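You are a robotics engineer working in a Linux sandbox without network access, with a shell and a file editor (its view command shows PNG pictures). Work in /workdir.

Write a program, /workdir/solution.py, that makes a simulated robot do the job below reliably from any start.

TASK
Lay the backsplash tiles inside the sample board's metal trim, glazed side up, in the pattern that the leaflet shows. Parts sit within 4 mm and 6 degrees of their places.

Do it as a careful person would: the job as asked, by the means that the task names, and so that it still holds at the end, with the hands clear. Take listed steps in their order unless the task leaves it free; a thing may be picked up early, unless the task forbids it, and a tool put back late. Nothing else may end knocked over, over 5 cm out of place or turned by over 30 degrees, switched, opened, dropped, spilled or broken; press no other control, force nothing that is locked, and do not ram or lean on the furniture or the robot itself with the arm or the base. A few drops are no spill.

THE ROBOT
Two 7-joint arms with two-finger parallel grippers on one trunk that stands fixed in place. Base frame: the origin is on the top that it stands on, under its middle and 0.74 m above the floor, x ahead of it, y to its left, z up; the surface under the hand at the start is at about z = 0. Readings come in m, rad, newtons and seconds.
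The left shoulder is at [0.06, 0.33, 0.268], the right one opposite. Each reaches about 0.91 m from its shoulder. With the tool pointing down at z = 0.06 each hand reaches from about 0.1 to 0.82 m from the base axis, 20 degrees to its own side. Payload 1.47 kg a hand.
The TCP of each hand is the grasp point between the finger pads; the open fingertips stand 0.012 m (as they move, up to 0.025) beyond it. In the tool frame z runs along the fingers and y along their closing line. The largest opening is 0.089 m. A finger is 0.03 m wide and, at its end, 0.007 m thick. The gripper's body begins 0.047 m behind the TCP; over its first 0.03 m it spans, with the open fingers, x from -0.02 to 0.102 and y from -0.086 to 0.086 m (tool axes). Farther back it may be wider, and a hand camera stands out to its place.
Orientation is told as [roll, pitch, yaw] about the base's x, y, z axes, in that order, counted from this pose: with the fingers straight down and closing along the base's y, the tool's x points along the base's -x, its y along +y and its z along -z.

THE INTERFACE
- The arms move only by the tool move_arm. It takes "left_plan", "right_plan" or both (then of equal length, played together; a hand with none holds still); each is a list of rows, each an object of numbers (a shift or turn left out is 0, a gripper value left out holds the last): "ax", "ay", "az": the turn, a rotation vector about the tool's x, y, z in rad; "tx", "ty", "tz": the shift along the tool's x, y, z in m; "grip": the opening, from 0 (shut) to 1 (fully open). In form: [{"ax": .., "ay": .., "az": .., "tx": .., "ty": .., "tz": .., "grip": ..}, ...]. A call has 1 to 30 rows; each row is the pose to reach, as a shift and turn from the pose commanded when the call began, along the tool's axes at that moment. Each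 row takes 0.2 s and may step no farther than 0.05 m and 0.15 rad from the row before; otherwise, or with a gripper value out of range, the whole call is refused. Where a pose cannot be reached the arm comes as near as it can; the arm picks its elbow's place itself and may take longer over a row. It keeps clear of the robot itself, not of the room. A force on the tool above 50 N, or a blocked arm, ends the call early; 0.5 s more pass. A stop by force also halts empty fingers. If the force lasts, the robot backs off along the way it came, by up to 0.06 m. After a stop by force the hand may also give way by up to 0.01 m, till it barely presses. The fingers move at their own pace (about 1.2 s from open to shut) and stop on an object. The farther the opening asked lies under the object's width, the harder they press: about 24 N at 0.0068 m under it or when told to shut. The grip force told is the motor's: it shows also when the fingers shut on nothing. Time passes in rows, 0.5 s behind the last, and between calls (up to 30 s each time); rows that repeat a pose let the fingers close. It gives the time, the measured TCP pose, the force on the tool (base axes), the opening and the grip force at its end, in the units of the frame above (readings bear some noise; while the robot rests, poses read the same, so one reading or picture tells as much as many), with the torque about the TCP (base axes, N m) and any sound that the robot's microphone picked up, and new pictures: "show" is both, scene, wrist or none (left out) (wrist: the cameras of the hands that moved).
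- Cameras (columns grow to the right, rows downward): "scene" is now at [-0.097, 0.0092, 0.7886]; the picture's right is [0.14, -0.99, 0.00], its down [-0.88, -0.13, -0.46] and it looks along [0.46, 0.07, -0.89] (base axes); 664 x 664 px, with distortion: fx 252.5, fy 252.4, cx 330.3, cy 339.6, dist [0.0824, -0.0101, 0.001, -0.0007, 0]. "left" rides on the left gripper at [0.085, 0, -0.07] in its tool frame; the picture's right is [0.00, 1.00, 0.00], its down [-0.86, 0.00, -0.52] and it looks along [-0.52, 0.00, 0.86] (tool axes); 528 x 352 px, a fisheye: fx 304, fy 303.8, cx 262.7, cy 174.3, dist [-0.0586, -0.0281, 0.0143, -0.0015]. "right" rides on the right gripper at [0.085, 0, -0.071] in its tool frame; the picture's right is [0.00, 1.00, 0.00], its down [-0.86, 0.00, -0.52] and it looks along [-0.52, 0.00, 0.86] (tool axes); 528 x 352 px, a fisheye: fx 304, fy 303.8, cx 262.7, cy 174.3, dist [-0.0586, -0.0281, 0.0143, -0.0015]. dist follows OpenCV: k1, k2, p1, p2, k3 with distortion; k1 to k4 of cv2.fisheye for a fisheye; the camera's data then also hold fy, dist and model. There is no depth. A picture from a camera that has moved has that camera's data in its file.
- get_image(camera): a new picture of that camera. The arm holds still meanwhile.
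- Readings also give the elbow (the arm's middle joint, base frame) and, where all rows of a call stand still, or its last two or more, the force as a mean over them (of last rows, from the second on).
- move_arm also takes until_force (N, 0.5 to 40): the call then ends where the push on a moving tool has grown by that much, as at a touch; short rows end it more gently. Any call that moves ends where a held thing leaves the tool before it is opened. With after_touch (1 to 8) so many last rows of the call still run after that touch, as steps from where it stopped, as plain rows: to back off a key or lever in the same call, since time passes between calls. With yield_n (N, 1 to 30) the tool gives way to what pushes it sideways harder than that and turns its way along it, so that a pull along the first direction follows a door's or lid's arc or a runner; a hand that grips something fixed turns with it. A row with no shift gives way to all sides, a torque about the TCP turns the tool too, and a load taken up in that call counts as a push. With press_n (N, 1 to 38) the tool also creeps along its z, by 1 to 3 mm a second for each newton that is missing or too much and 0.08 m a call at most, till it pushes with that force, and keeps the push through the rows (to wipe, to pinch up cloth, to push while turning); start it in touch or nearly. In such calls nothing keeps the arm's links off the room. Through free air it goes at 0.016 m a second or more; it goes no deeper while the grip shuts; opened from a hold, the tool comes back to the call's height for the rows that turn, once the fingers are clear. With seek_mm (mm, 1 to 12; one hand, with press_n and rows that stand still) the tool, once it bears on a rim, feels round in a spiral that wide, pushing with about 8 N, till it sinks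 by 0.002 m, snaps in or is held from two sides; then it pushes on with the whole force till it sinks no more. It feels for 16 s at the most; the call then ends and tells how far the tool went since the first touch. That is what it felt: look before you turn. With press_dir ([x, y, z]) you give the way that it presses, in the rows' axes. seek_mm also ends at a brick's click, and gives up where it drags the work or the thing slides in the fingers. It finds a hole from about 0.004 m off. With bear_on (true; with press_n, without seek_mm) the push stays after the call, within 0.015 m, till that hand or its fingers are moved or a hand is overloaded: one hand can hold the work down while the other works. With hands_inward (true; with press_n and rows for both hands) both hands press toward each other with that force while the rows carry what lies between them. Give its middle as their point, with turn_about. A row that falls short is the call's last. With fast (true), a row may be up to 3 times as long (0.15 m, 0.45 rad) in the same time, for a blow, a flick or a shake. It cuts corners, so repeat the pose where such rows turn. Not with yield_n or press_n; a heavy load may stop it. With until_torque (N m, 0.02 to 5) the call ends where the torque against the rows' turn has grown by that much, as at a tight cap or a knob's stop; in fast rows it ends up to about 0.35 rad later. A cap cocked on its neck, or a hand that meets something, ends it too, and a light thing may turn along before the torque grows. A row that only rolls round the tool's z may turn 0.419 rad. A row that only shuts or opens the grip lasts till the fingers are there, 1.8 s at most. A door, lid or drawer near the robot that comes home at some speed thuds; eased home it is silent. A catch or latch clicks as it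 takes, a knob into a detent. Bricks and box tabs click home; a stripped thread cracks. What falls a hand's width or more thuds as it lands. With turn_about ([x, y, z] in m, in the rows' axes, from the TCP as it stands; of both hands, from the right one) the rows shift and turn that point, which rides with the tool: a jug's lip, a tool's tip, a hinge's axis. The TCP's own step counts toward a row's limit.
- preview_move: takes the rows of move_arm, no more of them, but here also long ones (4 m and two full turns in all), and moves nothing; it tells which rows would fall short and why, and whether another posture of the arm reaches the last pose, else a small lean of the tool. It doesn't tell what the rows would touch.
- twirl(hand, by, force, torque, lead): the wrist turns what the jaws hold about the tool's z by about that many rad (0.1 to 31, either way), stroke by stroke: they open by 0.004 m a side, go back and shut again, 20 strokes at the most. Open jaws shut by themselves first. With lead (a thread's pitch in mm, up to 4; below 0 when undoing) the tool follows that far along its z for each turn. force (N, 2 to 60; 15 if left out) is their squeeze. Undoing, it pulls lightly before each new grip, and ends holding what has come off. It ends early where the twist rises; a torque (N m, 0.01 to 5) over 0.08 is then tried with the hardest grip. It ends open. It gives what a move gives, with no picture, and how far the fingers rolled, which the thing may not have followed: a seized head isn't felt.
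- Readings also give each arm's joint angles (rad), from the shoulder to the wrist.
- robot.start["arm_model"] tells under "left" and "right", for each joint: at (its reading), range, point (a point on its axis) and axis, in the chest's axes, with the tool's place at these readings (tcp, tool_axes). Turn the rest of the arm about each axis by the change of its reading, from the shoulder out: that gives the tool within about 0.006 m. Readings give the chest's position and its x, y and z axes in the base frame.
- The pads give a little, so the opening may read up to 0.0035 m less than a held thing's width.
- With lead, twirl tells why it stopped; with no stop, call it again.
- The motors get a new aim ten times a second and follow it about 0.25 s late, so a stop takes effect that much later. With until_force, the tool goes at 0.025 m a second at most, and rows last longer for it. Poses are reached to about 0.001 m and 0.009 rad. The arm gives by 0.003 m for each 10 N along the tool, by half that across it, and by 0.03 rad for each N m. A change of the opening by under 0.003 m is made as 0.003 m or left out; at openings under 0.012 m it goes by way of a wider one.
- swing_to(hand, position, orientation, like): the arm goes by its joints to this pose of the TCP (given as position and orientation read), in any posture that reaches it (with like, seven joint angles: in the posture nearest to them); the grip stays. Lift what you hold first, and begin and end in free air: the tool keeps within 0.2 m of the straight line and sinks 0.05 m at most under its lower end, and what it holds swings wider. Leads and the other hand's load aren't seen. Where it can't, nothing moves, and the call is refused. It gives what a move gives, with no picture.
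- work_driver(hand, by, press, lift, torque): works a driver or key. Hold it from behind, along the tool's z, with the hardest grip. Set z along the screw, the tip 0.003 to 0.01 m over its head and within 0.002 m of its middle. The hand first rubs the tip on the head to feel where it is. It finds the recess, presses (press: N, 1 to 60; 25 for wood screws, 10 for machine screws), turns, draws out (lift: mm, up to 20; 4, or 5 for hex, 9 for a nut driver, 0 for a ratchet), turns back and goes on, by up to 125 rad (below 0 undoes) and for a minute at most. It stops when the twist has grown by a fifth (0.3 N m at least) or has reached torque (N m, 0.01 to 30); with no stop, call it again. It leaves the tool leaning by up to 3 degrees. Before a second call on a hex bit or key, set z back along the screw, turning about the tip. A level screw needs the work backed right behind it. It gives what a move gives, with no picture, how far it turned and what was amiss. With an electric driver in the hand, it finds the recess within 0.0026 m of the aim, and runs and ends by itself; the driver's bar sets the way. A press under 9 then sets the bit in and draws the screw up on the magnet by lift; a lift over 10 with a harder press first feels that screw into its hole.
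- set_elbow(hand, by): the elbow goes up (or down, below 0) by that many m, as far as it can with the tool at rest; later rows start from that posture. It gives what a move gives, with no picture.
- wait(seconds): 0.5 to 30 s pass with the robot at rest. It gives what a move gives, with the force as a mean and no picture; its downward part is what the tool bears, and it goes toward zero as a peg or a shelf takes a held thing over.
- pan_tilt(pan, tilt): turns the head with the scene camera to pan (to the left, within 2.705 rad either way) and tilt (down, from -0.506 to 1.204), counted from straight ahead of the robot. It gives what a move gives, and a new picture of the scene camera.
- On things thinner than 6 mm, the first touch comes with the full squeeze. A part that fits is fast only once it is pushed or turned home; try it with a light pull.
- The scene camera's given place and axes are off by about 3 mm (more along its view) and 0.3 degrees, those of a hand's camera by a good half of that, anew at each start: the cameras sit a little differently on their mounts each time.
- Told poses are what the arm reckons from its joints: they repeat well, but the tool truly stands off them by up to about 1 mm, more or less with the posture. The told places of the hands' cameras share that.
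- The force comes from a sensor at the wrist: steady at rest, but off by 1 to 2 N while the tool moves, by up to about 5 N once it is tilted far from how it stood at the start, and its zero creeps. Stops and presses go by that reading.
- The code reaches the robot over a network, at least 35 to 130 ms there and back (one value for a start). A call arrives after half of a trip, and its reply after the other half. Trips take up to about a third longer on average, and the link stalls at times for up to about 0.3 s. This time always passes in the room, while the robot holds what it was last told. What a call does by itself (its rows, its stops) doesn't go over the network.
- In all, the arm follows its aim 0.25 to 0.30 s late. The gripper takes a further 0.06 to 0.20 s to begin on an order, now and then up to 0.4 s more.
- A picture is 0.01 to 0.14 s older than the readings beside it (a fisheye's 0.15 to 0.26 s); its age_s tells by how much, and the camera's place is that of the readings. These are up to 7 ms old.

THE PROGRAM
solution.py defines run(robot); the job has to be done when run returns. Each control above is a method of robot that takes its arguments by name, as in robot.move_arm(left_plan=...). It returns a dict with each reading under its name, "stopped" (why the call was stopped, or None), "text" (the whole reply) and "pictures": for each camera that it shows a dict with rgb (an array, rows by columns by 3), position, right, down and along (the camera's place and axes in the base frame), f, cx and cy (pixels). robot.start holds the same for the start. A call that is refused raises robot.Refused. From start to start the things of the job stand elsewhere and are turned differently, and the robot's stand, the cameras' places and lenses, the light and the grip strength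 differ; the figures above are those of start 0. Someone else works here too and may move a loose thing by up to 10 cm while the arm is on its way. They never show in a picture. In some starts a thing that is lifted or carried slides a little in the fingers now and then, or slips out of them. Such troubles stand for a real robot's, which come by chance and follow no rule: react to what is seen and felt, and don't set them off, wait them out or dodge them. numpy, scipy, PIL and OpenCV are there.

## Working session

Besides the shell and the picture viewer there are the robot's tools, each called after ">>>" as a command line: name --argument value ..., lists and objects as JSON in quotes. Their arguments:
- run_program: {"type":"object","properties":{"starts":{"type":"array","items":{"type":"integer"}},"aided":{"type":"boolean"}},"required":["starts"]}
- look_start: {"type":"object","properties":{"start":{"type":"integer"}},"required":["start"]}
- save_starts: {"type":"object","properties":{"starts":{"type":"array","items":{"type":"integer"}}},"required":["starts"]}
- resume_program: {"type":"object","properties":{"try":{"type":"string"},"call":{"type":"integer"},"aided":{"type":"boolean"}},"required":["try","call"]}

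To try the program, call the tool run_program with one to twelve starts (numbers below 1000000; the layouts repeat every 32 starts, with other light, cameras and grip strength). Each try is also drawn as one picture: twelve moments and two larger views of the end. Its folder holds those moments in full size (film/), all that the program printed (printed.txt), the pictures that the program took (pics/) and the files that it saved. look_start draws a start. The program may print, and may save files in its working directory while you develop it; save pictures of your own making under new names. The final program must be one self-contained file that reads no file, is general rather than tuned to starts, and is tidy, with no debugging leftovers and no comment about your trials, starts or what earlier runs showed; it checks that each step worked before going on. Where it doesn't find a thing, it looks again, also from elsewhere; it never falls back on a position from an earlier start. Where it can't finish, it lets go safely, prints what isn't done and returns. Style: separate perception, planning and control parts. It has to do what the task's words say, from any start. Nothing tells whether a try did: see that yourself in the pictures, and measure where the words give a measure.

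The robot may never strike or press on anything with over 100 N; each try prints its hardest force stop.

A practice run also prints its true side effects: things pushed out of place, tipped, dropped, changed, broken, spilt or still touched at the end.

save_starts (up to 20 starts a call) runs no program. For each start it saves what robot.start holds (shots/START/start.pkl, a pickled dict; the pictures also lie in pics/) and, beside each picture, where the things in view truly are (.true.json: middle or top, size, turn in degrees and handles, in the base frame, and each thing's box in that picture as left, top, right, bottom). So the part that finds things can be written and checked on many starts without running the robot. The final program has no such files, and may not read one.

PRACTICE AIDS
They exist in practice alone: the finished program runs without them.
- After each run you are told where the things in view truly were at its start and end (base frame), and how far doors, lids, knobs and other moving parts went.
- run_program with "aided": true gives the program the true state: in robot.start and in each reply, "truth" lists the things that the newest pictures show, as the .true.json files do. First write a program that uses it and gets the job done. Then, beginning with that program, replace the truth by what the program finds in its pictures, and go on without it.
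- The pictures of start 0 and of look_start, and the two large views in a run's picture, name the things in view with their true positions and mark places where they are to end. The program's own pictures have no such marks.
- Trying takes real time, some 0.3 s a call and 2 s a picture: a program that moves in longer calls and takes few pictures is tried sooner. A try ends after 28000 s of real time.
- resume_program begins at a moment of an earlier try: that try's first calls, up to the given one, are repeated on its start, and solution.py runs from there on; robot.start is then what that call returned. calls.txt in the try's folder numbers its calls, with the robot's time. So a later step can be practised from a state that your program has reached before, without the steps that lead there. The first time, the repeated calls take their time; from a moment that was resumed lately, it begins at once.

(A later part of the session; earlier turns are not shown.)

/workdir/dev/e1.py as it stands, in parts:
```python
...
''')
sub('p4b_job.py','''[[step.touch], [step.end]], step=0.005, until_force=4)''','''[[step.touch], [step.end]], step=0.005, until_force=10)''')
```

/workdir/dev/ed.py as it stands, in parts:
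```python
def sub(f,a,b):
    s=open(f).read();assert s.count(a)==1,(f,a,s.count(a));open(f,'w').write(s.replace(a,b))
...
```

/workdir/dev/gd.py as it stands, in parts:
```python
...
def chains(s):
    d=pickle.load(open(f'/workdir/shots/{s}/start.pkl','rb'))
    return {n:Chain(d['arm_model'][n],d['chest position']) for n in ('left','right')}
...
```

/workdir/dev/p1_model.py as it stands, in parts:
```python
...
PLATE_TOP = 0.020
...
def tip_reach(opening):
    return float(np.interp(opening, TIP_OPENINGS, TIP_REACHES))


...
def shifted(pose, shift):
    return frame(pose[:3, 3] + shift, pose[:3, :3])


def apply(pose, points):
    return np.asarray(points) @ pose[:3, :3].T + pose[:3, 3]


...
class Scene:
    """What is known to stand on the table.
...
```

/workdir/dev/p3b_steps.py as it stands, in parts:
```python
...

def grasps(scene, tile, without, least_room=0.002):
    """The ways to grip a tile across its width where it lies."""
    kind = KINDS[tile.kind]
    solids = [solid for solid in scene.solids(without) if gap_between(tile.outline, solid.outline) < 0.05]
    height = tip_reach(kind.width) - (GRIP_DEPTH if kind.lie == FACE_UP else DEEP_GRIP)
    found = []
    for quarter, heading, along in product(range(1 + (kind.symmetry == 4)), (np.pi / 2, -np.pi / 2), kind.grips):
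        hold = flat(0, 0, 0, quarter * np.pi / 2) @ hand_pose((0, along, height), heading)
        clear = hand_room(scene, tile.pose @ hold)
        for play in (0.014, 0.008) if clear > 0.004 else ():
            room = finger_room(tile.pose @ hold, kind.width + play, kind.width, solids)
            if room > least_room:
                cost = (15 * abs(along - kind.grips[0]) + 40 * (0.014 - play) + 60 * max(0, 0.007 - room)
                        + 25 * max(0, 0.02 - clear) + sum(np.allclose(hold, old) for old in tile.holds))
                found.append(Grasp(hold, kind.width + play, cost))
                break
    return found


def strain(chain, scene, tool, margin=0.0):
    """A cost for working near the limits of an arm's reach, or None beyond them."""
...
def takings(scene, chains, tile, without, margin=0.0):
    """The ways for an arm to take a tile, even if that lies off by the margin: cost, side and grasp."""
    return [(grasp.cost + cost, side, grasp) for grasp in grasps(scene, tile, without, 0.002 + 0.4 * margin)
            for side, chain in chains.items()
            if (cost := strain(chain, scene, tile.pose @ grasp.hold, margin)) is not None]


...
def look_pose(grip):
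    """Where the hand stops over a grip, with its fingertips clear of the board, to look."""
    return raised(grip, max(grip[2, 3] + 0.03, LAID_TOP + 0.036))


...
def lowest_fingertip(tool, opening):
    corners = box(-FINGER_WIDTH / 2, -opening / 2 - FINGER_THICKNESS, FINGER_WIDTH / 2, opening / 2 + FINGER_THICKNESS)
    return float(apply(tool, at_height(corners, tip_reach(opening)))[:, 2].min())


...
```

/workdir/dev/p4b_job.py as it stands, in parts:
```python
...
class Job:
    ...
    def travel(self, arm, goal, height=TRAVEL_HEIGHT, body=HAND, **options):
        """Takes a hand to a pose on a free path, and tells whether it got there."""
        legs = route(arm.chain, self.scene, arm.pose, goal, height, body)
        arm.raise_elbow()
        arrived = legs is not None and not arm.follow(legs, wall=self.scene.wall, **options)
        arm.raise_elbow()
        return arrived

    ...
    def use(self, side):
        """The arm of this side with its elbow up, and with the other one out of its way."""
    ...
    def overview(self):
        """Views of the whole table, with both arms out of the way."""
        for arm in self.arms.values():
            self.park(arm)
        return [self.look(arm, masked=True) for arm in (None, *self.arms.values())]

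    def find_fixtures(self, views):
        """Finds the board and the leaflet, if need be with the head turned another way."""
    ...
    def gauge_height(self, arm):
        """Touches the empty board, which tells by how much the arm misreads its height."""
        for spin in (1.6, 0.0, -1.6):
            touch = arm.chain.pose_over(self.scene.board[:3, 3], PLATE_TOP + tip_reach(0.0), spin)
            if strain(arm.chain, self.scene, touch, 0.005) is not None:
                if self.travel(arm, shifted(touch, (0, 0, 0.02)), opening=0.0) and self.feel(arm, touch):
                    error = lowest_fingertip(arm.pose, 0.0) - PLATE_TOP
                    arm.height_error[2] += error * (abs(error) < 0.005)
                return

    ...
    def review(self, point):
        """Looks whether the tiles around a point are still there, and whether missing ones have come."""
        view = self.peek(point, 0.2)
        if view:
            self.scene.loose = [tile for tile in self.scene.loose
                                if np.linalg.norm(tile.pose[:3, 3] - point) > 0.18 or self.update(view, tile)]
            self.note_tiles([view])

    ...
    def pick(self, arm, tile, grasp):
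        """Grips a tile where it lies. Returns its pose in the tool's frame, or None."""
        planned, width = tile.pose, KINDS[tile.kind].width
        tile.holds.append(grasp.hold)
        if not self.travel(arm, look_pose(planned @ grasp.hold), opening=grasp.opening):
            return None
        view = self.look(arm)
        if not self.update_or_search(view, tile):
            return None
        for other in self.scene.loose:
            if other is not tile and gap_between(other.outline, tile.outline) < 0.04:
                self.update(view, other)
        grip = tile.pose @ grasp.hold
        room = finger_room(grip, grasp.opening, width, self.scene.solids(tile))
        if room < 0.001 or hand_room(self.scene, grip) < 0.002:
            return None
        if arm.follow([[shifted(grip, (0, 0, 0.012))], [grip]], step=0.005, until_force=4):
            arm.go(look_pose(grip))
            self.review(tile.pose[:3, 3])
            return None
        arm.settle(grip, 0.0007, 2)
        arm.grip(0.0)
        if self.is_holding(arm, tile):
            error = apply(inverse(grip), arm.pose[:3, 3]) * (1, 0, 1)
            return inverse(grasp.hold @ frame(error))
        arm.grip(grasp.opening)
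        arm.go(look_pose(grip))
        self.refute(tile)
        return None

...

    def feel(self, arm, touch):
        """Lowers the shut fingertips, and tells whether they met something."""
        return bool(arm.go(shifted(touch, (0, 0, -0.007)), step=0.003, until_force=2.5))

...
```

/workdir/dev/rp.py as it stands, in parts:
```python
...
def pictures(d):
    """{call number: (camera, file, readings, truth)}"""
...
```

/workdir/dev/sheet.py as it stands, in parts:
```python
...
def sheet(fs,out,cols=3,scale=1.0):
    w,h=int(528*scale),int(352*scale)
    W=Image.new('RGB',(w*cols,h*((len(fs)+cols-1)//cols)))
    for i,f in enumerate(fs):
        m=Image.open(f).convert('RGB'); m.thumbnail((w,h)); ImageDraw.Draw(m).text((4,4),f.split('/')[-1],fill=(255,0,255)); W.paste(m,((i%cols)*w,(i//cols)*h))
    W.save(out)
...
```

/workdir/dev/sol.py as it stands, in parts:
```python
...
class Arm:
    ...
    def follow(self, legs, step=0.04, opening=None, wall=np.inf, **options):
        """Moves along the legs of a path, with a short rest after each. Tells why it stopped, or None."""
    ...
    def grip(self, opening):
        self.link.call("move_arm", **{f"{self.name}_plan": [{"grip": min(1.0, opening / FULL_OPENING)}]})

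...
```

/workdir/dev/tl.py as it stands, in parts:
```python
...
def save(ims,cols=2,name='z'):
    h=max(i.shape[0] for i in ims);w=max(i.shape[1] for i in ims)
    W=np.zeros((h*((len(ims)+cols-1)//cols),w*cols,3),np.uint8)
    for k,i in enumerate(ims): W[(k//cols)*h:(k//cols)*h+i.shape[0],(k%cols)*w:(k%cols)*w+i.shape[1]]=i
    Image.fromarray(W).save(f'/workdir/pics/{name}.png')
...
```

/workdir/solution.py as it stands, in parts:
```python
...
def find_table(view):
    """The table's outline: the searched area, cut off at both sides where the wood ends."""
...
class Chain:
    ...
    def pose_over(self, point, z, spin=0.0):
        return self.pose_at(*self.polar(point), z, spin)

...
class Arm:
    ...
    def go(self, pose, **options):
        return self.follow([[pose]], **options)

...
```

```bash
cd /workdir; grep -n "picture" keep/r25/106/trace.txt | awk -F'#' '{print $2}' | awk '$1>410 && $1<470' | tr '\n' ';'; ls keep/r25/106/pics | grep png | awk -F_ '$1>360 && $1<440' | tr '\n' ' '; cat dev/rp.py; sed -n 1,30p keep/r25/106/calls.txt
```

```text
415 picture right t 601.8;420 picture left t 610.1;425 picture left t 616.2;431 picture right t 628.9;440 picture left t 645.5;443 picture left t 647.8;448 picture left t 654.0;454 picture right t 665.5;462 picture left t 680.7;465 picture left t 683.1;372_left.png 375_left.png 383_left.png 389_left.png 396_left.png 400_right.png 411_right.png 414_right.png 420_right.png 427_right.png 434_right.png 437_right.png from tl import *
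import re
def pictures(d):
    """{call number: (camera, file, readings, truth)}"""
    L=json.load(open(d+'/log.json'));fs=sorted(f for f in glob.glob(d+'/pics/*.png') if '/000_' not in f)
    rd=dict(pickle.load(open(d+'/start.pkl','rb')));out={};k=0
    for i,c in enumerate(L,1):
        r=c.get('reply',{})
        if 'left_position' in r or 'right_position' in r: rd={**rd,**r}
        if c['name'] in('get_image','pan_tilt') and 'reply' in c:
            out[i]=(c['args'].get('camera','scene'),fs[k],rd,r.get('truth'));k+=1
    return out
def mounts(d):
    M={};side=None
    for l in open(d+'/trace.txt'):
        if l.startswith('calibrate '): side=l.split()[1]
        m=re.search(r'calibrate_hand.*mount \[(.*?)\]\[(.*?)\]',l)
        if m: M[side]=frame(np.array(m[1].split(),float)/1000,np.radians(np.array(m[2].split(),float)))
    return M
def tool_of(rd,s): return frame(rd[s+'_position'],Rotation.from_euler('xyz',rd[s+'_orientation']).as_matrix()@TOOL_DOWN)
def view_of(d,n,P=None):
    cam,f,rd,tr=(P or pictures(d))[n];v=View(load(f),mounts(d).get(cam,np.eye(4)))
    if cam!='scene': v.tool=tool_of(rd,cam);v.hide_fingers(v.tool,rd[cam+'_grip_width'])
    v.truth=tr;return v
1 1.1 s move_arm
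2 4.8 s swing_to
3 5.9 s move_arm
4 9.5 s swing_to
5 9.6 s get_image
6 9.8 s get_image
7 10.0 s get_image
8 12.3 s move_arm
9 15.8 s move_arm
10 18.2 s move_arm
11 20.3 s move_arm
12 21.4 s set_elbow
13 21.5 s get_image
14 24.9 s move_arm
15 25.0 s get_image
16 28.3 s move_arm
17 28.4 s get_image
18 35.6 s move_arm
19 41.7 s move_arm
20 44.1 s move_arm
21 46.2 s move_arm
22 46.3 s get_image
23 49.6 s move_arm
24 49.8 s get_image
25 53.1 s move_arm
26 53.2 s get_image
27 59.1 s move_arm
28 60.6 s set_elbow
29 60.7 s get_image
30 61.0 s get_image
```

```bash
cd /workdir/dev; python3 - <<'E'
from rp import *
P=pictures('../keep/r25/106')
from PIL import Image
ims=[Image.open(P[n][1]).convert('RGB') for n in (420,425,431,440)]
W=Image.new('RGB',(528*2,352*2))
for i,im in enumerate(ims): W.paste(im,((i%2)*528,(i//2)*352))
W=W.resize((1584,1056));W.save('../pics/sheet.png')
E
```

```text
(no output)
```

View /workdir/pics/sheet.png

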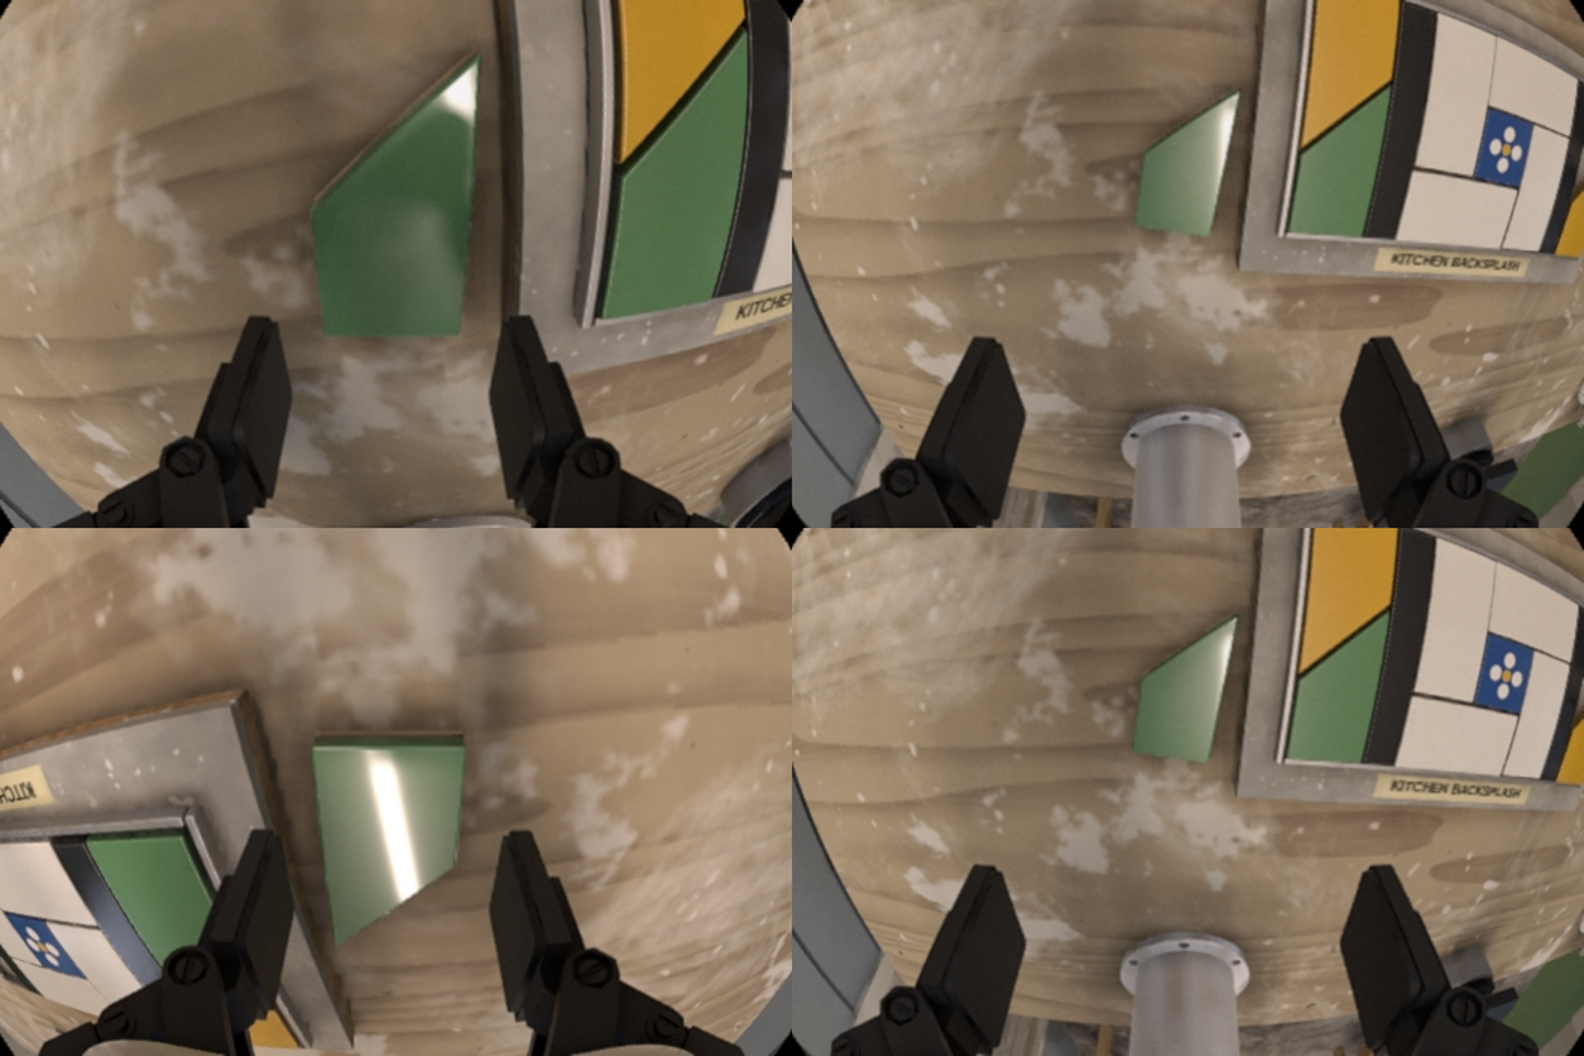

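```bash
cd /workdir; sed -n 200,367p dev/p3b_steps.py; grep -c "^ *review" keep/r{18,19,20,23,24,25}/*/trace.txt | grep -v ":0"
```

```text
        tools = [hand_pose(tip + (0, 0, tip_reach(0.0)), yaw_of(tile.pose) + heading) for tip in (start, end)]
        strains = [strain(chain, scene, tool) for tool in tools]
        if room > 0.003 and free and None not in strains:
            options.append((sum(strains) + 3 * (sign < 0), Toppling(side, tile, *tools)))
    return options


def offer_pose(scene, chain, held):
    """Where a hand holds a tile out to the other one: between the arms, fingers level and the camera on top."""
    poses = [hand_pose((x, 0.02 * chain.side, MEETING_HEIGHT - held[0, 3]), -chain.side * np.pi / 2) @ TO_LEVEL
             for x in (0.36, 0.32, 0.28)]
    return max(poses, key=lambda pose: min(0.07, hand_room(scene, pose)))


def upright(tool):
    """The pose with the fingers down, for a hand that is pitched toward its camera."""
    x, y, _ = tool[:3, 1]
    return hand_pose(tool[:3, 3], np.arctan2(y, x) + np.pi / 2)


def counter_grip(kind, held):
    """The grip on a held tile from its other face, beside the fingers that hold it, in their tool's frame."""
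    x, _, z = apply(held, (0, np.mean(KINDS[kind].grips), -THICKNESS))
    return frame((2 * x, 0, z + tip_reach(KINDS[kind].width) - DEEP_GRIP), (np.pi, 0, 0))


def drags_to_free(scene, chains, tile):
    """Drags that bring a tile to where it can be taken, or else a bit away from the arms' feet."""
    options, halfway = [], []
    for cost, shift in free_shifts(scene, tile):
        moved = Tile(tile.kind, resting_pose(tile.kind, shifted(tile.pose, (*shift, 0)), scene.supports(tile)))
        taking = least_cost(topplings(scene, chains, moved, tile) if tile.lie == ON_EDGE
                            else takings(scene, chains, moved, tile, 0.015))
        gain = scene.from_feet(moved) - scene.from_feet(tile)
        if taking < np.inf:
            options += [(cost + 0.15 * taking + extra, drag) for extra, drag in
                        sorted(touches(scene, chains, tile, shift), key=lambda option: option[0])[:4]]
        elif gain > 0.03 and len(halfway) < 20:
            halfway += [(cost - 2 * gain + extra, drag) for extra, drag in touches(scene, chains, tile, shift)]
        if len(options) >= 40:
            break
    return cheapest(options, 20) + cheapest(halfway, 10)


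def clearances(scene, slot, shifts):
    """How surely a slot's tile passes the trim, and the laid tiles, at each of these shifts from its place."""
    outline = Tile(PATTERN[slot].kind, slot_pose(PATTERN[slot])).outline
    return [np.prod([expit(gap_between(outline, other, shifts) / 0.0002)
                     for other in others if gap_between(outline, other) < 0.01], axis=0)
            for others in (TRIM_BARS, scene.laid_outlines(slot))]


def entry_pose(scene, slot, blocked):
    """The pose on the board at which a slot's tile is most likely to go in.

    "blocked" lists the poses at which it came to a stop before. The height of each tells whether it
    met the trim or a tile, and so to which side the measurements may be off.
    """
    place = slot_pose(PATTERN[slot])
    errors = area_points(box(-0.003, -0.003, 0.003, 0.003), 0.0004)
    belief = (1 + (errors ** 2).sum(axis=1) / 0.0015 ** 2) ** -3
    for pose in blocked:
        trim, tiles = clearances(scene, slot, (pose - place)[:2, 3] + errors)
        on_trim = pose[2, 3] - THICKNESS < (TRIM_TOP + LAID_TOP) / 2
        belief *= 0.8 * (tiles * (1 - trim) if on_trim else 1 - tiles) + 0.2 * (1 - trim * tiles) + 1e-4
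    shifts = area_points(box(-0.004, -0.004, 0.004, 0.004), 0.0003)
    trim, tiles = clearances(scene, slot, shifts[:, None] + errors)
    chances = (trim * tiles) @ belief / belief.sum()
    return slot_pose(PATTERN[slot], shifts[np.argmax(chances - np.linalg.norm(shifts - PATTERN[slot].snug, axis=1))])


def seat_pose(slot):
    return slot_pose(PATTERN[slot], PATTERN[slot].snug)


def misplacement(slot, pose):
    """How far a pose on the board is from a slot's place, and by how much it is turned."""
    place = slot_pose(PATTERN[slot])
    return distance(pose, place), abs(wrap(yaw_of(nearest_alike(PATTERN[slot].kind, pose, place)) - yaw_of(place)))


def is_in_place(slot, pose):
    shift, turn = misplacement(slot, pose)
    return shift < 0.0034 and turn < np.radians(4.5)


def rightings(scene, chains, tile):
    """Steps toward bringing a tile's glazed side up."""
    if tile.lie == ON_EDGE:
        yield from cheapest(topplings(scene, chains, tile, tile), 6)
    else:
        yield from cheapest([(cost, Turnover(side, tile, grasp))
                             for cost, side, grasp in takings(scene, chains, tile, tile)], 6)
    yield from drags_to_free(scene, chains, tile)


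def next_steps(scene, chains, slot, at_work):
    """Steps that bring a slot nearer to being filled, the preferred ones first. Dropped tiles come first."""
    glaze = PATTERN[slot].kind
    place = scene.board @ slot_pose(PATTERN[slot])
    tiles = [tile for tile in scene.loose if tile.glaze == glaze]
    tiles = [tile for tile in tiles if tile.lie != FACE_UP or tile.top > THICKNESS + 0.004] or tiles
    for tile in sorted(scene.loose, key=lambda tile: -tile.top):
        in_slot = tile not in tiles and gap_between(tile.outline, Tile(glaze, place).outline) < 0
        in_the_way = in_slot or tile not in tiles and any(map(tile.lies_on, tiles))
        if tile.lie != FACE_UP and (in_the_way or tile in tiles):
            yield from rightings(scene, chains, tile)
            return
        if in_the_way:
            yield from relays(scene, chains, tile, [other.kind for other in PATTERN].index(tile.glaze))
            yield from drags_to_free(scene, chains, tile)
            return
    slides = []
    for tile in tiles:
        shift, turn = misplacement(slot, inverse(scene.board) @ tile.pose)
        if shift < 0.03 and turn < 0.12:
            to_seat = (scene.board @ seat_pose(slot) - tile.pose)[:2, 3]
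            slides += cheapest(touches(scene, chains, tile, to_seat, slot), 9)
    if slides and slides[0].tile.drags < 2:
        yield from slides
    yield from cheapest([option for tile in tiles for option in
                         carries(scene, chains, tile, takings(scene, chains, tile, tile), place, slot, at_work)], 10)
    for tile in tiles:
        yield from relays(scene, chains, tile, slot)
    yield from slides
    for tile in sorted(tiles, key=lambda tile: (tile.drags, -scene.from_feet(tile))):
        yield from drags_to_free(scene, chains, tile)


def carry_height(scene, tile, hold):
    """The TCP's height at which a held tile passes over all that lies on the table."""
    highest = max(solid.top for solid in scene.supports(tile))
    return max(highest, LAID_TOP) + HOVER_HEIGHT - LAID_TOP + hold[2, 3]


def look_pose(grip):
    """Where the hand stops over a grip, with its fingertips clear of the board, to look."""
    return raised(grip, max(grip[2, 3] + 0.03, LAID_TOP + 0.036))


def whole_path(chain, scene, start, step):
    """All that the hand goes through for a step, or None if there is no free way."""
    if isinstance(step, (Drag, Toppling)):
        there = route(chain, scene, start, step.touch)
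        return there and there + [[step.end]]
    grip = step.tile.pose @ step.grasp.hold
    there = route(chain, scene, start, grip)
    held = inverse(step.grasp.hold)
    if isinstance(step, Turnover):
        goal = upright(offer_pose(scene, chain, held))
    else:
        goal = shifted(step.target @ step.grasp.hold, (0, 0, GRIP_DEPTH))
    onward = route(chain, scene, grip, goal, carry_height(scene, step.tile, step.grasp.hold),
                   loaded_hand(step.tile.kind, held))
    return there and onward and there + onward


def lowest_fingertip(tool, opening):
    corners = box(-FINGER_WIDTH / 2, -opening / 2 - FINGER_THICKNESS, FINGER_WIDTH / 2, opening / 2 + FINGER_THICKNESS)
    return float(apply(tool, at_height(corners, tip_reach(opening)))[:, 2].min())


def release_pose(target, held, width):
    """The tool's pose that has the held tile over its target and the fingertips just over the target's face."""
    tool = target @ inverse(held)
    return shifted(tool, (0, 0, max(0.0, target[2, 3] + FINGER_CLEARANCE - lowest_fingertip(tool, width))))


keep/r19/41/trace.txt:1
keep/r25/106/trace.txt:5
```

```bash
cd /workdir; sed -n 140,318p dev/p1_model.py
```

```text
def inverse(pose):
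    return frame(-pose[:3, :3].T @ pose[:3, 3], pose[:3, :3].T)


def shifted(pose, shift):
    return frame(pose[:3, 3] + shift, pose[:3, :3])


def apply(pose, points):
    return np.asarray(points) @ pose[:3, :3].T + pose[:3, 3]


def at_height(outline, z):
    return np.column_stack([outline, np.full(len(outline), z)])


def footprint(pose, outline):
    return apply(pose, at_height(outline, 0.0))[:, :2]


def yaw_of(pose):
    return float(np.arctan2(pose[1, 0], pose[0, 0]))


def tilt_of(pose):
    return float(np.arccos(min(1.0, abs(pose[2, 2]))))


def wrap(angle, period=2 * np.pi):
    return (angle + period / 2) % period - period / 2


def distance(a, b):
    return float(np.linalg.norm(a[:2, 3] - b[:2, 3]))


def sides(outline):
    """Start, end and outward normal of each side of a counter-clockwise outline."""
    ends = np.roll(outline, -1, axis=0)
    along = ends - outline
    along /= np.linalg.norm(along, axis=1, keepdims=True)
    return outline, ends, np.column_stack([along[:, 1], -along[:, 0]])


def outside_by(outline, points):
    """How far points lie outside a convex outline (below 0: inside)."""
    starts, _, normals = sides(outline)
    return (points[..., :2] @ normals.T - (starts * normals).sum(axis=1)).max(axis=-1)


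def gap_between(a, b, shifts=np.zeros(2)):
    """Width of the best separating strip between convex outlines (below 0: they overlap), a being shifted."""
    def one_way(p, q, moved):
        starts, _, normals = sides(p)
        return ((q @ normals.T).min(axis=0) - (starts * normals).sum(axis=1) + moved @ normals.T).max(axis=-1)
    return np.maximum(one_way(a, b, -shifts), one_way(b, a, shifts))


def inset(outline, by):
    starts, _, normals = sides(outline)
    levels = (starts * normals).sum(axis=1) - by
    return np.array([np.linalg.solve(normals[[i - 1, i]], levels[[i - 1, i]]) for i in range(len(outline))])


def disc(centre, radius):
    angles = np.arange(12) * np.pi / 6
    return np.asarray(centre) + radius * np.column_stack([np.cos(angles), np.sin(angles)])


def rim_points(outline, step):
    return np.vstack([np.linspace(a, b, int(np.linalg.norm(b - a) / step) + 1, endpoint=False)
                      for a, b, _ in zip(*sides(outline))])


def area_points(outline, step):
    low, high = outline.min(axis=0), outline.max(axis=0)
    low = low + (high - low) % step / 2
    grid = np.mgrid[low[0]:high[0]:step, low[1]:high[1]:step].reshape(2, -1).T
    return grid[outside_by(outline, grid) < 1e-9]


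def slot_pose(slot, shift=(0.0, 0.0)):
    return flat(slot.x + shift[0], slot.y + shift[1], LAID_TOP, slot.yaw)


def alike_poses(kind, pose):
    """The poses in which a tile of this kind covers the same place."""
    symmetry = KINDS[kind].symmetry
    return [pose @ flat(0, 0, 0, 2 * np.pi * turn / symmetry) for turn in range(symmetry)]


def nearest_alike(kind, pose, near):
    return min(alike_poses(kind, pose), key=lambda alike: abs(wrap(yaw_of(alike) - yaw_of(near))))


@dataclass(eq=False)
class Tile:
    """A tile, with the holds and the number of drags that were tried on it."""
    kind: str
    pose: np.ndarray
    quality: float = 1.0
    holds: list = field(default_factory=list)
    drags: int = 0

    @property
    def glaze(self):
        return KINDS[self.kind].glaze

    @property
    def lie(self):
        return KINDS[self.kind].lie

    @property
    def outline(self):
        return footprint(self.pose, KINDS[self.kind].outline)

    @property
    def corners(self):
        kind = KINDS[self.kind]
        return apply(self.pose, np.vstack([at_height(kind.outline, 0.0), at_height(kind.outline, -kind.height)]))

    @property
    def top(self):
        return float(self.corners[:, 2].max())

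    def lies_on(self, other):
        return gap_between(self.outline, other.outline) < -0.002 and self.top > other.top + 0.005


Solid = namedtuple("Solid", "outline top")


@dataclass
class Scene:
    """What is known to stand on the table.

    "laid" holds the laid tiles' poses on the board, by slot. "refuted" lists tiles that weren't
    there on a closer look.
    """
    board: np.ndarray
    leaflet: np.ndarray
    table: np.ndarray
    feet: list
    loose: list = field(default_factory=list)
    laid: dict = field(default_factory=dict)
    refuted: list = field(default_factory=list)

    @property
    def wall(self):
        return self.table[:, 1].max() + WALL_GAP

    def from_feet(self, tile):
        """How far a tile lies from the nearer arm's foot."""
        return min(np.linalg.norm(tile.pose[:2, 3] - self.feet, axis=1))

    def laid_tiles(self):
        return [Tile(PATTERN[index].kind, self.board @ pose) for index, pose in self.laid.items()]

    def laid_outlines(self, without=None):
        """The laid tiles' outlines in the board's frame."""
        return [Tile(PATTERN[index].kind, pose).outline for index, pose in self.laid.items() if index != without]

    def supports(self, without=None):
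        """What a tile can lie on, apart from the table."""
        return ([Solid(footprint(self.board, PLATE), PLATE_TOP)]
                + [Solid(footprint(self.board, bar), TRIM_TOP) for bar in TRIM_BARS]
                + [Solid(tile.outline, tile.top) for tile in self.laid_tiles() + self.loose if tile is not without])

    def uprights(self):
        stand = footprint(self.leaflet, box(-LEAFLET_WIDTH / 2, 0, LEAFLET_WIDTH / 2, LEAFLET_DEPTH))
        outlines = [stand, disc((0, 0), TRUNK_FOOT_RADIUS), *(disc(foot, ARM_FOOT_RADIUS) for foot in self.feet)]
        return [Solid(outline, LAID_TOP) for outline in outlines]

    def solids(self, without=None):
        return self.supports(without) + self.uprights()
```

```bash
cd /workdir/dev; cat ed.py; cat build.sh; python3 - <<'E'
from ed import *
sub('p1_model.py','''    """A tile, with the holds and the number of drags that were tried on it."""''','''    """A tile, with the holds and the number of drags that were tried on it, and how often a finger was blocked."""''')
sub('p1_model.py','''    drags: int = 0
''','''    drags: int = 0
    blocks: int = 0
''')
sub('p3b_steps.py','''    return [(grasp.cost + cost, side, grasp) for grasp in grasps(scene, tile, without, 0.002 + 0.4 * margin)
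''','''    least_room = 0.002 + 0.4 * margin + 0.002 * tile.blocks
    return [(grasp.cost + cost, side, grasp) for grasp in grasps(scene, tile, without, least_room)
''')
sub('p3b_steps.py','def grasps(scene, tile, without, least_room=0.002):','def grasps(scene, tile, without, least_room):')
sub('p4b_job.py','''            arm.go(look_pose(grip))
            self.review(''','''            tile.blocks += 1
            arm.go(look_pose(grip))
            self.review(''')
sub('p4b_job.py','''                if self.travel(arm, shifted(touch, (0, 0, 0.02)), opening=0.0) and self.feel(arm, touch):''','''                if self.travel(arm, shifted(touch, (0, 0, 0.012)), opening=0.0) and self.feel(arm, touch, 0.001):''')
sub('p4b_job.py','''    def feel(self, arm, touch):''','''    def feel(self, arm, touch, step=0.003):''')
sub('p4b_job.py','''step=0.003, until_force=2.5))''','''step=step, until_force=2.5))''')
E
grep -n "grasps(" p*.py
cat > x_touch.py <<'E'


def _do(self):
    views = self.overview()
    board, leaflet = self.find_fixtures(views)
    self.scene = Scene(board, leaflet, find_table(views[0]), [chain.base for chain in self.chains.values()])
    rng=np.random.default_rng(1);res={}
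    for side in self.arms:
        arm=self.use(side)
        for k in range(16):
            step=(0.003,0.001)[k%2]
            p=apply(board,(*rng.uniform((-0.05,-0.03),(0.05,0.03)),0))
            touch=arm.chain.pose_over(p,PLATE_TOP+tip_reach(0.0),rng.choice([1.6,1.2]))
            if strain(arm.chain,self.scene,touch,0.005) is None: continue
            up=0.02 if step>0.002 else 0.012
            if k==0: self.travel(arm,shifted(touch,(0,0,up)),opening=0.0)
            else: arm.go(shifted(arm.pose,(0,0,0.02)));arm.go(shifted(touch,(0,0,up)))
            s=arm.go(shifted(touch,(0,0,-0.007)),step=step,until_force=2.5)
            res.setdefault((side,step),[]).append(('X' if s and '50 N' in s else '' if s else 'none')+'%.1f'%((lowest_fingertip(arm.pose,0.0)-PLATE_TOP)*1000))
        arm.go(shifted(arm.pose,(0,0,0.05)))
    for k,v in res.items(): print(k,' '.join(v))
Job.do=_do
E
./build.sh dev x_touch.py; cd ..; tail -3 solution.py
```

```text
def sub(f,a,b):
    s=open(f).read();assert s.count(a)==1,(f,a,s.count(a));open(f,'w').write(s.replace(a,b))
def between(f,a,z,b):
    s=open(f).read();assert s.count(a)==1,(f,a,s.count(a));i=s.index(a);j=s.index(z,i) if z else len(s);open(f,'w').write(s[:i]+b+s[j:])
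#!/bin/bash
# build.sh: sol.py only; build.sh dev: solution.py with the dev log; build.sh go: final solution.py
cd /workdir/dev; cat p[0-9]*.py > sol.py
[ "$1" = "go" ] && cp sol.py ../solution.py
[ "$1" = "dev" ] && cat sol.py x_log.py $2 > ../solution.py
python3 -m pyflakes sol.py 2>/dev/null; python3 -c "import sol"
p3b_steps.py:43:def grasps(scene, tile, without, least_room):
p3b_steps.py:76:    return [(grasp.cost + cost, side, grasp) for grasp in grasps(scene, tile, without, least_room)
        arm.go(shifted(arm.pose,(0,0,0.05)))
    for k,v in res.items(): print(k,' '.join(v))
Job.do=_do
```

>>> run_program --starts '[96,100,119,103,98,109]'

```text
start 96: the program ran to its end; ended at 198 s after 107 calls; force stops 2, the hardest at 50 N; side effects: none; picture: runs/026_start96/film.png
truly, at the start (base frame, m): tile sample board middle [0.276, 0.047, 0.015], turned 178.0 degrees; angled tile middle [0.375, -0.184, 0.006], turned -20.0 degrees; angled tile middle [0.535, 0.438, 0.006], turned -91.0 degrees; liner tile middle [0.264, -0.367, 0.006], turned -92.0 degrees; mini subway tile middle [0.232, 0.308, 0.006], turned -126.0 degrees; mini subway tile middle [0.243, -0.222, 0.006], turned -87.0 degrees; flower tile middle [0.516, 0.342, 0.006], turned -92.0 degrees; mini subway tile middle [0.408, 0.296, 0.006], turned 129.0 degrees; mini subway tile middle [0.481, -0.161, 0.006], turned 26.0 degrees; liner tile middle [0.439, 0.557, 0.006], turned -136.0 degrees; angled tile middle [0.444, -0.333, 0.006], turned -36.0 degrees; angled tile middle [0.17, 0.431, 0.006], turned -72.0 degrees; leaflet middle [0.667, 0.072, 0.133], turned -90.0 degrees
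truly, at the end (base frame, m): tile sample board middle [0.276, 0.047, 0.015], turned 178.0 degrees; angled tile middle [0.375, -0.184, 0.006], turned -20.0 degrees; angled tile middle [0.535, 0.438, 0.006], turned -91.0 degrees; liner tile middle [0.264, -0.367, 0.006], turned -92.0 degrees; mini subway tile middle [0.232, 0.308, 0.006], turned -126.0 degrees; mini subway tile middle [0.243, -0.222, 0.006], turned -87.0 degrees; flower tile middle [0.516, 0.342, 0.006], turned -92.0 degrees; mini subway tile middle [0.408, 0.296, 0.006], turned 129.0 degrees; mini subway tile middle [0.481, -0.161, 0.006], turned 26.0 degrees; liner tile middle [0.439, 0.557, 0.006], turned -136.0 degrees; angled tile middle [0.444, -0.333, 0.006], turned -36.0 degrees; angled tile middle [0.17, 0.431, 0.006], turned -72.0 degrees
('left', 0.003) 0.2 X0.5 0.3 0.2 0.5 0.2 0.2 -0.1
('left', 0.001) -0.0 0.3 0.3 0.2 0.2 0.3 0.1 0.2
('right', 0.003) -0.2 -0.2 X0.7 -0.2 0.1 0.1 0.2 0.2
('right', 0.001) -0.0 -0.2 0.2 0.2 -0.1 0.2 0.4 0.1
All tiles are laid.
{'carry': 0, 'drag': 0, 'turn_over': 0, 'topple': 0, 'set_down': 0, 'lose': 0, 'review': 0, 'check_board': 0, 'feels_laid': 0} blocked 0 stops 32

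start 100: the program ran to its end; ended at 195 s after 108 calls; force stops 4, the hardest at 50 N; side effects: none; picture: runs/026_start100/film.png
truly, at the start (base frame, m): tile sample board middle [0.352, -0.064, 0.015], turned 172.0 degrees; angled tile middle [0.313, -0.257, 0.006], turned -89.0 degrees; angled tile middle [0.502, 0.476, 0.006], turned -159.0 degrees; liner tile middle [0.407, -0.465, 0.006], turned 48.0 degrees; mini subway tile middle [0.363, 0.276, 0.006], turned -121.0 degrees; mini subway tile middle [0.227, -0.339, 0.006], turned 67.0 degrees; flower tile middle [0.501, 0.115, 0.006], turned 112.0 degrees; mini subway tile middle [0.594, 0.293, 0.006], turned 136.0 degrees; mini subway tile middle [0.473, -0.239, 0.006], turned -98.0 degrees; liner tile middle [0.185, 0.253, 0.006], turned 57.0 degrees; angled tile middle [0.485, -0.326, 0.006], turned 94.0 degrees; angled tile middle [0.342, 0.135, 0.006], turned 143.0 degrees; leaflet middle [0.669, -0.043, 0.133], turned -93.0 degrees
truly, at the end (base frame, m): tile sample board middle [0.352, -0.064, 0.015], turned 172.0 degrees; angled tile middle [0.313, -0.257, 0.006], turned -89.0 degrees; angled tile middle [0.502, 0.476, 0.006], turned -159.0 degrees; liner tile middle [0.407, -0.465, 0.006], turned 48.0 degrees; mini subway tile middle [0.363, 0.276, 0.006], turned -121.0 degrees; mini subway tile middle [0.227, -0.339, 0.006], turned 67.0 degrees; flower tile middle [0.501, 0.115, 0.006], turned 112.0 degrees; mini subway tile middle [0.594, 0.293, 0.006], turned 136.0 degrees; mini subway tile middle [0.473, -0.239, 0.006], turned -98.0 degrees; liner tile middle [0.185, 0.253, 0.006], turned 57.0 degrees; angled tile middle [0.485, -0.326, 0.006],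 turned 94.0 degrees; angled tile middle [0.342, 0.135, 0.006], turned 143.0 degrees
('left', 0.003) X-0.1 0.4 0.2 X0.0 -0.1 0.2 0.1 0.1
('left', 0.001) 0.1 0.0 0.1 0.1 0.0 0.1 0.2 0.2
('right', 0.003) 0.5 0.3 0.2 0.3 X0.4 0.5 0.5 X0.3
('right', 0.001) 0.4 0.1 0.4 0.4 0.3 0.2 0.5 0.3
All tiles are laid.
{'carry': 0, 'drag': 0, 'turn_over': 0, 'topple': 0, 'set_down': 0, 'lose': 0, 'review': 0, 'check_board': 0, 'feels_laid': 0} blocked 0 stops 32

start 119: the program ran to its end; ended at 215 s after 117 calls; force stops 1, the hardest at 50 N; side effects: none; picture: runs/026_start119/film.png
truly, at the start (base frame, m): tile sample board middle [0.349, -0.1, 0.015], turned -90.0 degrees; angled tile middle [0.077, -0.13, 0.006], turned -25.0 degrees; angled tile middle [0.514, 0.279, 0.006], turned 20.0 degrees; liner tile middle [0.16, -0.49, 0.006], turned 5.0 degrees; mini subway tile middle [0.395, 0.132, 0.006], turned -103.0 degrees; mini subway tile middle [0.431, -0.562, 0.006], turned -46.0 degrees; flower tile middle [0.507, -0.037, 0.006], turned 78.0 degrees; mini subway tile middle [0.517, 0.125, 0.006], turned 168.0 degrees; mini subway tile middle [0.298, -0.351, 0.006], turned -44.0 degrees; liner tile middle [0.38, 0.29, 0.006], turned 80.0 degrees; angled tile middle [0.501, -0.363, 0.006], turned -35.0 degrees; angled tile middle [0.228, 0.268, 0.006], turned 90.0 degrees; leaflet middle [0.677, -0.1, 0.133], turned -90.0 degrees
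truly, at the end (base frame, m): tile sample board middle [0.349, -0.1, 0.015], turned -90.0 degrees; angled tile middle [0.077, -0.13, 0.006], turned -25.0 degrees; angled tile middle [0.514, 0.279, 0.006], turned 20.0 degrees; liner tile middle [0.16, -0.49, 0.006], turned 5.0 degrees; mini subway tile middle [0.395, 0.132, 0.006], turned -103.0 degrees; mini subway tile middle [0.431, -0.562, 0.006], turned -46.0 degrees; flower tile middle [0.507, -0.037, 0.006], turned 78.0 degrees; mini subway tile middle [0.517, 0.125, 0.006], turned 168.0 degrees; mini subway tile middle [0.298, -0.351, 0.006], turned -44.0 degrees; liner tile middle [0.38, 0.29, 0.006], turned 80.0 degrees; angled tile middle [0.501, -0.363, 0.006], turned -35.0 degrees; angled tile middle [0.228, 0.268, 0.006], turned 90.0 degrees
('left', 0.003) -0.2 -0.1 -0.0 -0.1 0.0 -0.0 -0.0 -0.2
('left', 0.001) -0.3 -0.2 -0.2 -0.2 -0.2 -0.0 -0.2 0.0
('right', 0.003) -2.2 X-1.9 -2.2 -2.0 -1.7 -1.9 -2.1 -2.2
('right', 0.001) -2.4 -2.4 -1.7 -1.9 -2.0 -2.0 -1.9 -2.1
All tiles are laid.
{'carry': 0, 'drag': 0, 'turn_over': 0, 'topple': 0, 'set_down': 0, 'lose': 0, 'review': 0, 'check_board': 0, 'feels_laid': 0} blocked 0 stops 32

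start 103: the program ran to its end; ended at 211 s after 106 calls; force stops 2, the hardest at 50 N; side effects: none; picture: runs/026_start103/film.png
truly, at the start (base frame, m): tile sample board middle [0.324, 0.003, 0.015], turned -94.0 degrees; angled tile middle [0.257, -0.251, 0.006], turned 136.0 degrees; angled tile middle [0.532, 0.37, 0.006], turned -108.0 degrees; liner tile middle [0.455, -0.51, 0.006], turned -160.0 degrees; mini subway tile middle [0.373, 0.304, 0.006], turned 95.0 degrees; mini subway tile middle [0.371, -0.28, 0.006], turned -157.0 degrees; flower tile middle [0.507, 0.107, 0.006], turned 139.0 degrees; mini subway tile middle [0.51, 0.228, 0.006], turned -173.0 degrees; mini subway tile middle [0.514, -0.073, 0.006], turned 22.0 degrees; liner tile middle [0.389, 0.527, 0.006], turned -114.0 degrees; angled tile middle [0.497, -0.332, 0.006], turned 150.0 degrees; angled tile middle [0.243, 0.262, 0.006], turned -83.0 degrees; leaflet middle [0.679, -0.055, 0.133], turned -89.0 degrees
truly, at the end (base frame, m): tile sample board middle [0.324, 0.003, 0.015], turned -94.0 degrees; angled tile middle [0.257, -0.251, 0.006], turned 136.0 degrees; angled tile middle [0.532, 0.37, 0.006], turned -108.0 degrees; liner tile middle [0.455, -0.51, 0.006], turned -160.0 degrees; mini subway tile middle [0.373, 0.304, 0.006], turned 95.0 degrees; mini subway tile middle [0.371, -0.28, 0.006], turned -157.0 degrees; flower tile middle [0.507, 0.107, 0.006], turned 139.0 degrees; mini subway tile middle [0.51, 0.228, 0.006], turned -173.0 degrees; mini subway tile middle [0.514, -0.073, 0.006], turned 22.0 degrees; liner tile middle [0.389, 0.527, 0.006], turned -114.0 degrees; angled tile middle [0.497, -0.332, 0.006],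 turned 150.0 degrees; angled tile middle [0.243, 0.262, 0.006], turned -83.0 degrees
('left', 0.003) 0.0 0.2 -0.0 X1.8 0.2 0.3 0.4 0.5
('left', 0.001) 0.1 0.2 0.1 0.3 0.4 0.3 0.3 0.2
('right', 0.003) -1.1 -0.9 -1.0 -1.3 -0.9 -1.0 -0.7 -0.9
('right', 0.001) -1.0 -1.0 -1.1 -0.8 -1.0 X-0.1 -1.0 -0.8
All tiles are laid.
{'carry': 0, 'drag': 0, 'turn_over': 0, 'topple': 0, 'set_down': 0, 'lose': 0, 'review': 0, 'check_board': 0, 'feels_laid': 0} blocked 0 stops 32

start 98: the program ran to its end; ended at 214 s after 109 calls; force stops 1, the hardest at 50 N; side effects: none; picture: runs/026_start98/film.png
truly, at the start (base frame, m): tile sample board middle [0.324, 0.109, 0.015], turned -94.0 degrees; angled tile middle [0.254, -0.185, 0.006], turned -61.0 degrees; angled tile middle [0.472, 0.446, 0.006], turned -103.0 degrees; liner tile middle [0.441, -0.348, 0.006], turned 33.0 degrees; mini subway tile middle [0.325, 0.378, 0.006], turned -110.0 degrees; mini subway tile middle [0.261, -0.347, 0.006], turned 23.0 degrees; flower tile middle [0.524, 0.054, 0.006], turned 126.0 degrees; mini subway tile middle [0.484, 0.355, 0.006], turned -97.0 degrees; mini subway tile middle [0.423, -0.122, 0.006], turned 87.0 degrees; liner tile middle [0.478, 0.572, 0.006], turned -60.0 degrees; angled tile middle [0.566, -0.225, 0.006], turned -64.0 degrees; angled tile middle [0.153, 0.494, 0.006], turned -26.0 degrees; leaflet middle [0.681, 0.07, 0.133], turned -89.0 degrees
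truly, at the end (base frame, m): tile sample board middle [0.324, 0.109, 0.015], turned -94.0 degrees; angled tile middle [0.254, -0.185, 0.006], turned -61.0 degrees; angled tile middle [0.472, 0.446, 0.006], turned -103.0 degrees; liner tile middle [0.441, -0.348, 0.006], turned 33.0 degrees; mini subway tile middle [0.325, 0.378, 0.006], turned -110.0 degrees; mini subway tile middle [0.261, -0.347, 0.006], turned 23.0 degrees; flower tile middle [0.524, 0.054, 0.006], turned 126.0 degrees; mini subway tile middle [0.484, 0.355, 0.006], turned -97.0 degrees; mini subway tile middle [0.423, -0.122, 0.006], turned 87.0 degrees; liner tile middle [0.478, 0.572, 0.006], turned -60.0 degrees; angled tile middle [0.566, -0.225, 0.006], turned -64.0 degrees; angled tile middle [0.153, 0.494, 0.006], turned -26.0 degrees
('left', 0.003) -0.1 0.0 X0.6 0.6 0.6 0.7 0.7 0.6
('left', 0.001) -0.1 0.2 0.7 0.7 0.5 0.7 0.7 0.7
('right', 0.003) -0.7 -0.7 -0.4 -0.9 -0.8 -0.9 -0.7 -0.8
('right', 0.001) -0.7 -0.8 -0.7 -0.8 -0.6 -0.8 -0.7 -0.6
All tiles are laid.
{'carry': 0, 'drag': 0, 'turn_over': 0, 'topple': 0, 'set_down': 0, 'lose': 0, 'review': 0, 'check_board': 0, 'feels_laid': 0} blocked 0 stops 32

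start 109: the program ran to its end; ended at 205 s after 114 calls; force stops 0; side effects: none; picture: runs/026_start109/film.png
truly, at the start (base frame, m): tile sample board middle [0.374, -0.067, 0.015], turned -2.0 degrees; angled tile middle [0.222, -0.405, 0.006], turned 88.0 degrees; angled tile middle [0.528, 0.271, 0.006], turned -75.0 degrees; liner tile middle [0.437, -0.461, 0.006], turned 64.0 degrees; mini subway tile middle [0.336, 0.162, 0.006], turned -92.0 degrees; mini subway tile middle [0.268, -0.259, 0.006], turned -129.0 degrees; flower tile middle [0.312, 0.237, 0.006], turned 81.0 degrees; mini subway tile middle [0.54, 0.188, 0.006], turned -85.0 degrees; mini subway tile middle [0.506, -0.317, 0.006], turned -173.0 degrees; liner tile middle [0.486, 0.459, 0.006], turned -147.0 degrees; angled tile middle [0.382, -0.307, 0.006], turned 7.0 degrees; angled tile middle [0.289, 0.324, 0.006], turned 77.0 degrees; leaflet middle [0.678, -0.073, 0.133], turned -91.0 degrees
truly, at the end (base frame, m): tile sample board middle [0.374, -0.067, 0.015], turned -2.0 degrees; angled tile middle [0.222, -0.405, 0.006], turned 88.0 degrees; angled tile middle [0.528, 0.271, 0.006], turned -75.0 degrees; liner tile middle [0.437, -0.461, 0.006], turned 64.0 degrees; mini subway tile middle [0.336, 0.162, 0.006], turned -92.0 degrees; mini subway tile middle [0.268, -0.259, 0.006], turned -129.0 degrees; flower tile middle [0.312, 0.237, 0.006], turned 81.0 degrees; mini subway tile middle [0.54, 0.188, 0.006], turned -85.0 degrees; mini subway tile middle [0.506, -0.317, 0.006], turned -173.0 degrees; liner tile middle [0.486, 0.459, 0.006], turned -147.0 degrees; angled tile middle [0.382, -0.307, 0.006], turned 7.0 degrees; angled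 tile middle [0.289, 0.324, 0.006], turned 77.0 degrees
('left', 0.003) -0.0 0.0 -0.0 -0.1 -0.3 -0.0 -0.1 0.0
('left', 0.001) -0.2 -0.1 -0.1 -0.1 -0.1 -0.3 -0.2 -0.1
('right', 0.003) -0.5 -0.6 -0.7 -0.6 -0.3 -0.6 -0.6 -0.6
('right', 0.001) -0.5 -0.5 -0.7 -0.7 -0.6 -0.5 -0.5 -0.6
All tiles are laid.
{'carry': 0, 'drag': 0, 'turn_over': 0, 'topple': 0, 'set_down': 0, 'lose': 0, 'review': 0, 'check_board': 0, 'feels_laid': 0} blocked 0 stops 32
```

```bash
cd /workdir/dev; cat > x_touch.py <<'E'


def _do(self):
    views = self.overview()
    board, leaflet = self.find_fixtures(views)
    self.scene = Scene(board, leaflet, find_table(views[0]), [chain.base for chain in self.chains.values()])
    rng=np.random.default_rng(2);res={}
    for side in self.arms:
        arm=self.use(side);first=True
        for opening,step,up in ((0.024,0.003,0.02),(0.049,0.003,0.02),(0.0,0.0005,0.006)):
          for k in range(12):
            p=apply(board,(*rng.uniform((-0.05,-0.02),(0.05,0.02)),0))
            touch=arm.chain.pose_over(p,PLATE_TOP+tip_reach(opening),rng.choice([1.6,1.2]))
            if strain(arm.chain,self.scene,touch,0.005) is None: continue
            if first: self.travel(arm,shifted(touch,(0,0,0.02)),opening=opening)
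            else: arm.follow([[shifted(arm.pose,(0,0,0.015))],[shifted(touch,(0,0,up))]])
            first=False
            if abs(arm.opening-opening)>0.002: arm.go(shifted(touch,(0,0,0.02)));arm.grip(opening);arm.go(shifted(touch,(0,0,up)))
            s=arm.go(shifted(touch,(0,0,-0.007)),step=step,until_force=2.5)
            res.setdefault((side,opening,step),[]).append(('X' if s and '50 N' in s else '' if s else 'none')+'%.1f'%((lowest_fingertip(arm.pose,opening)-PLATE_TOP)*1000))
        arm.go(shifted(arm.pose,(0,0,0.05)))
    for k,v in res.items(): print(k,' '.join(v))
Job.do=_do
E
./build.sh dev x_touch.py
```

```text
(no output)
```

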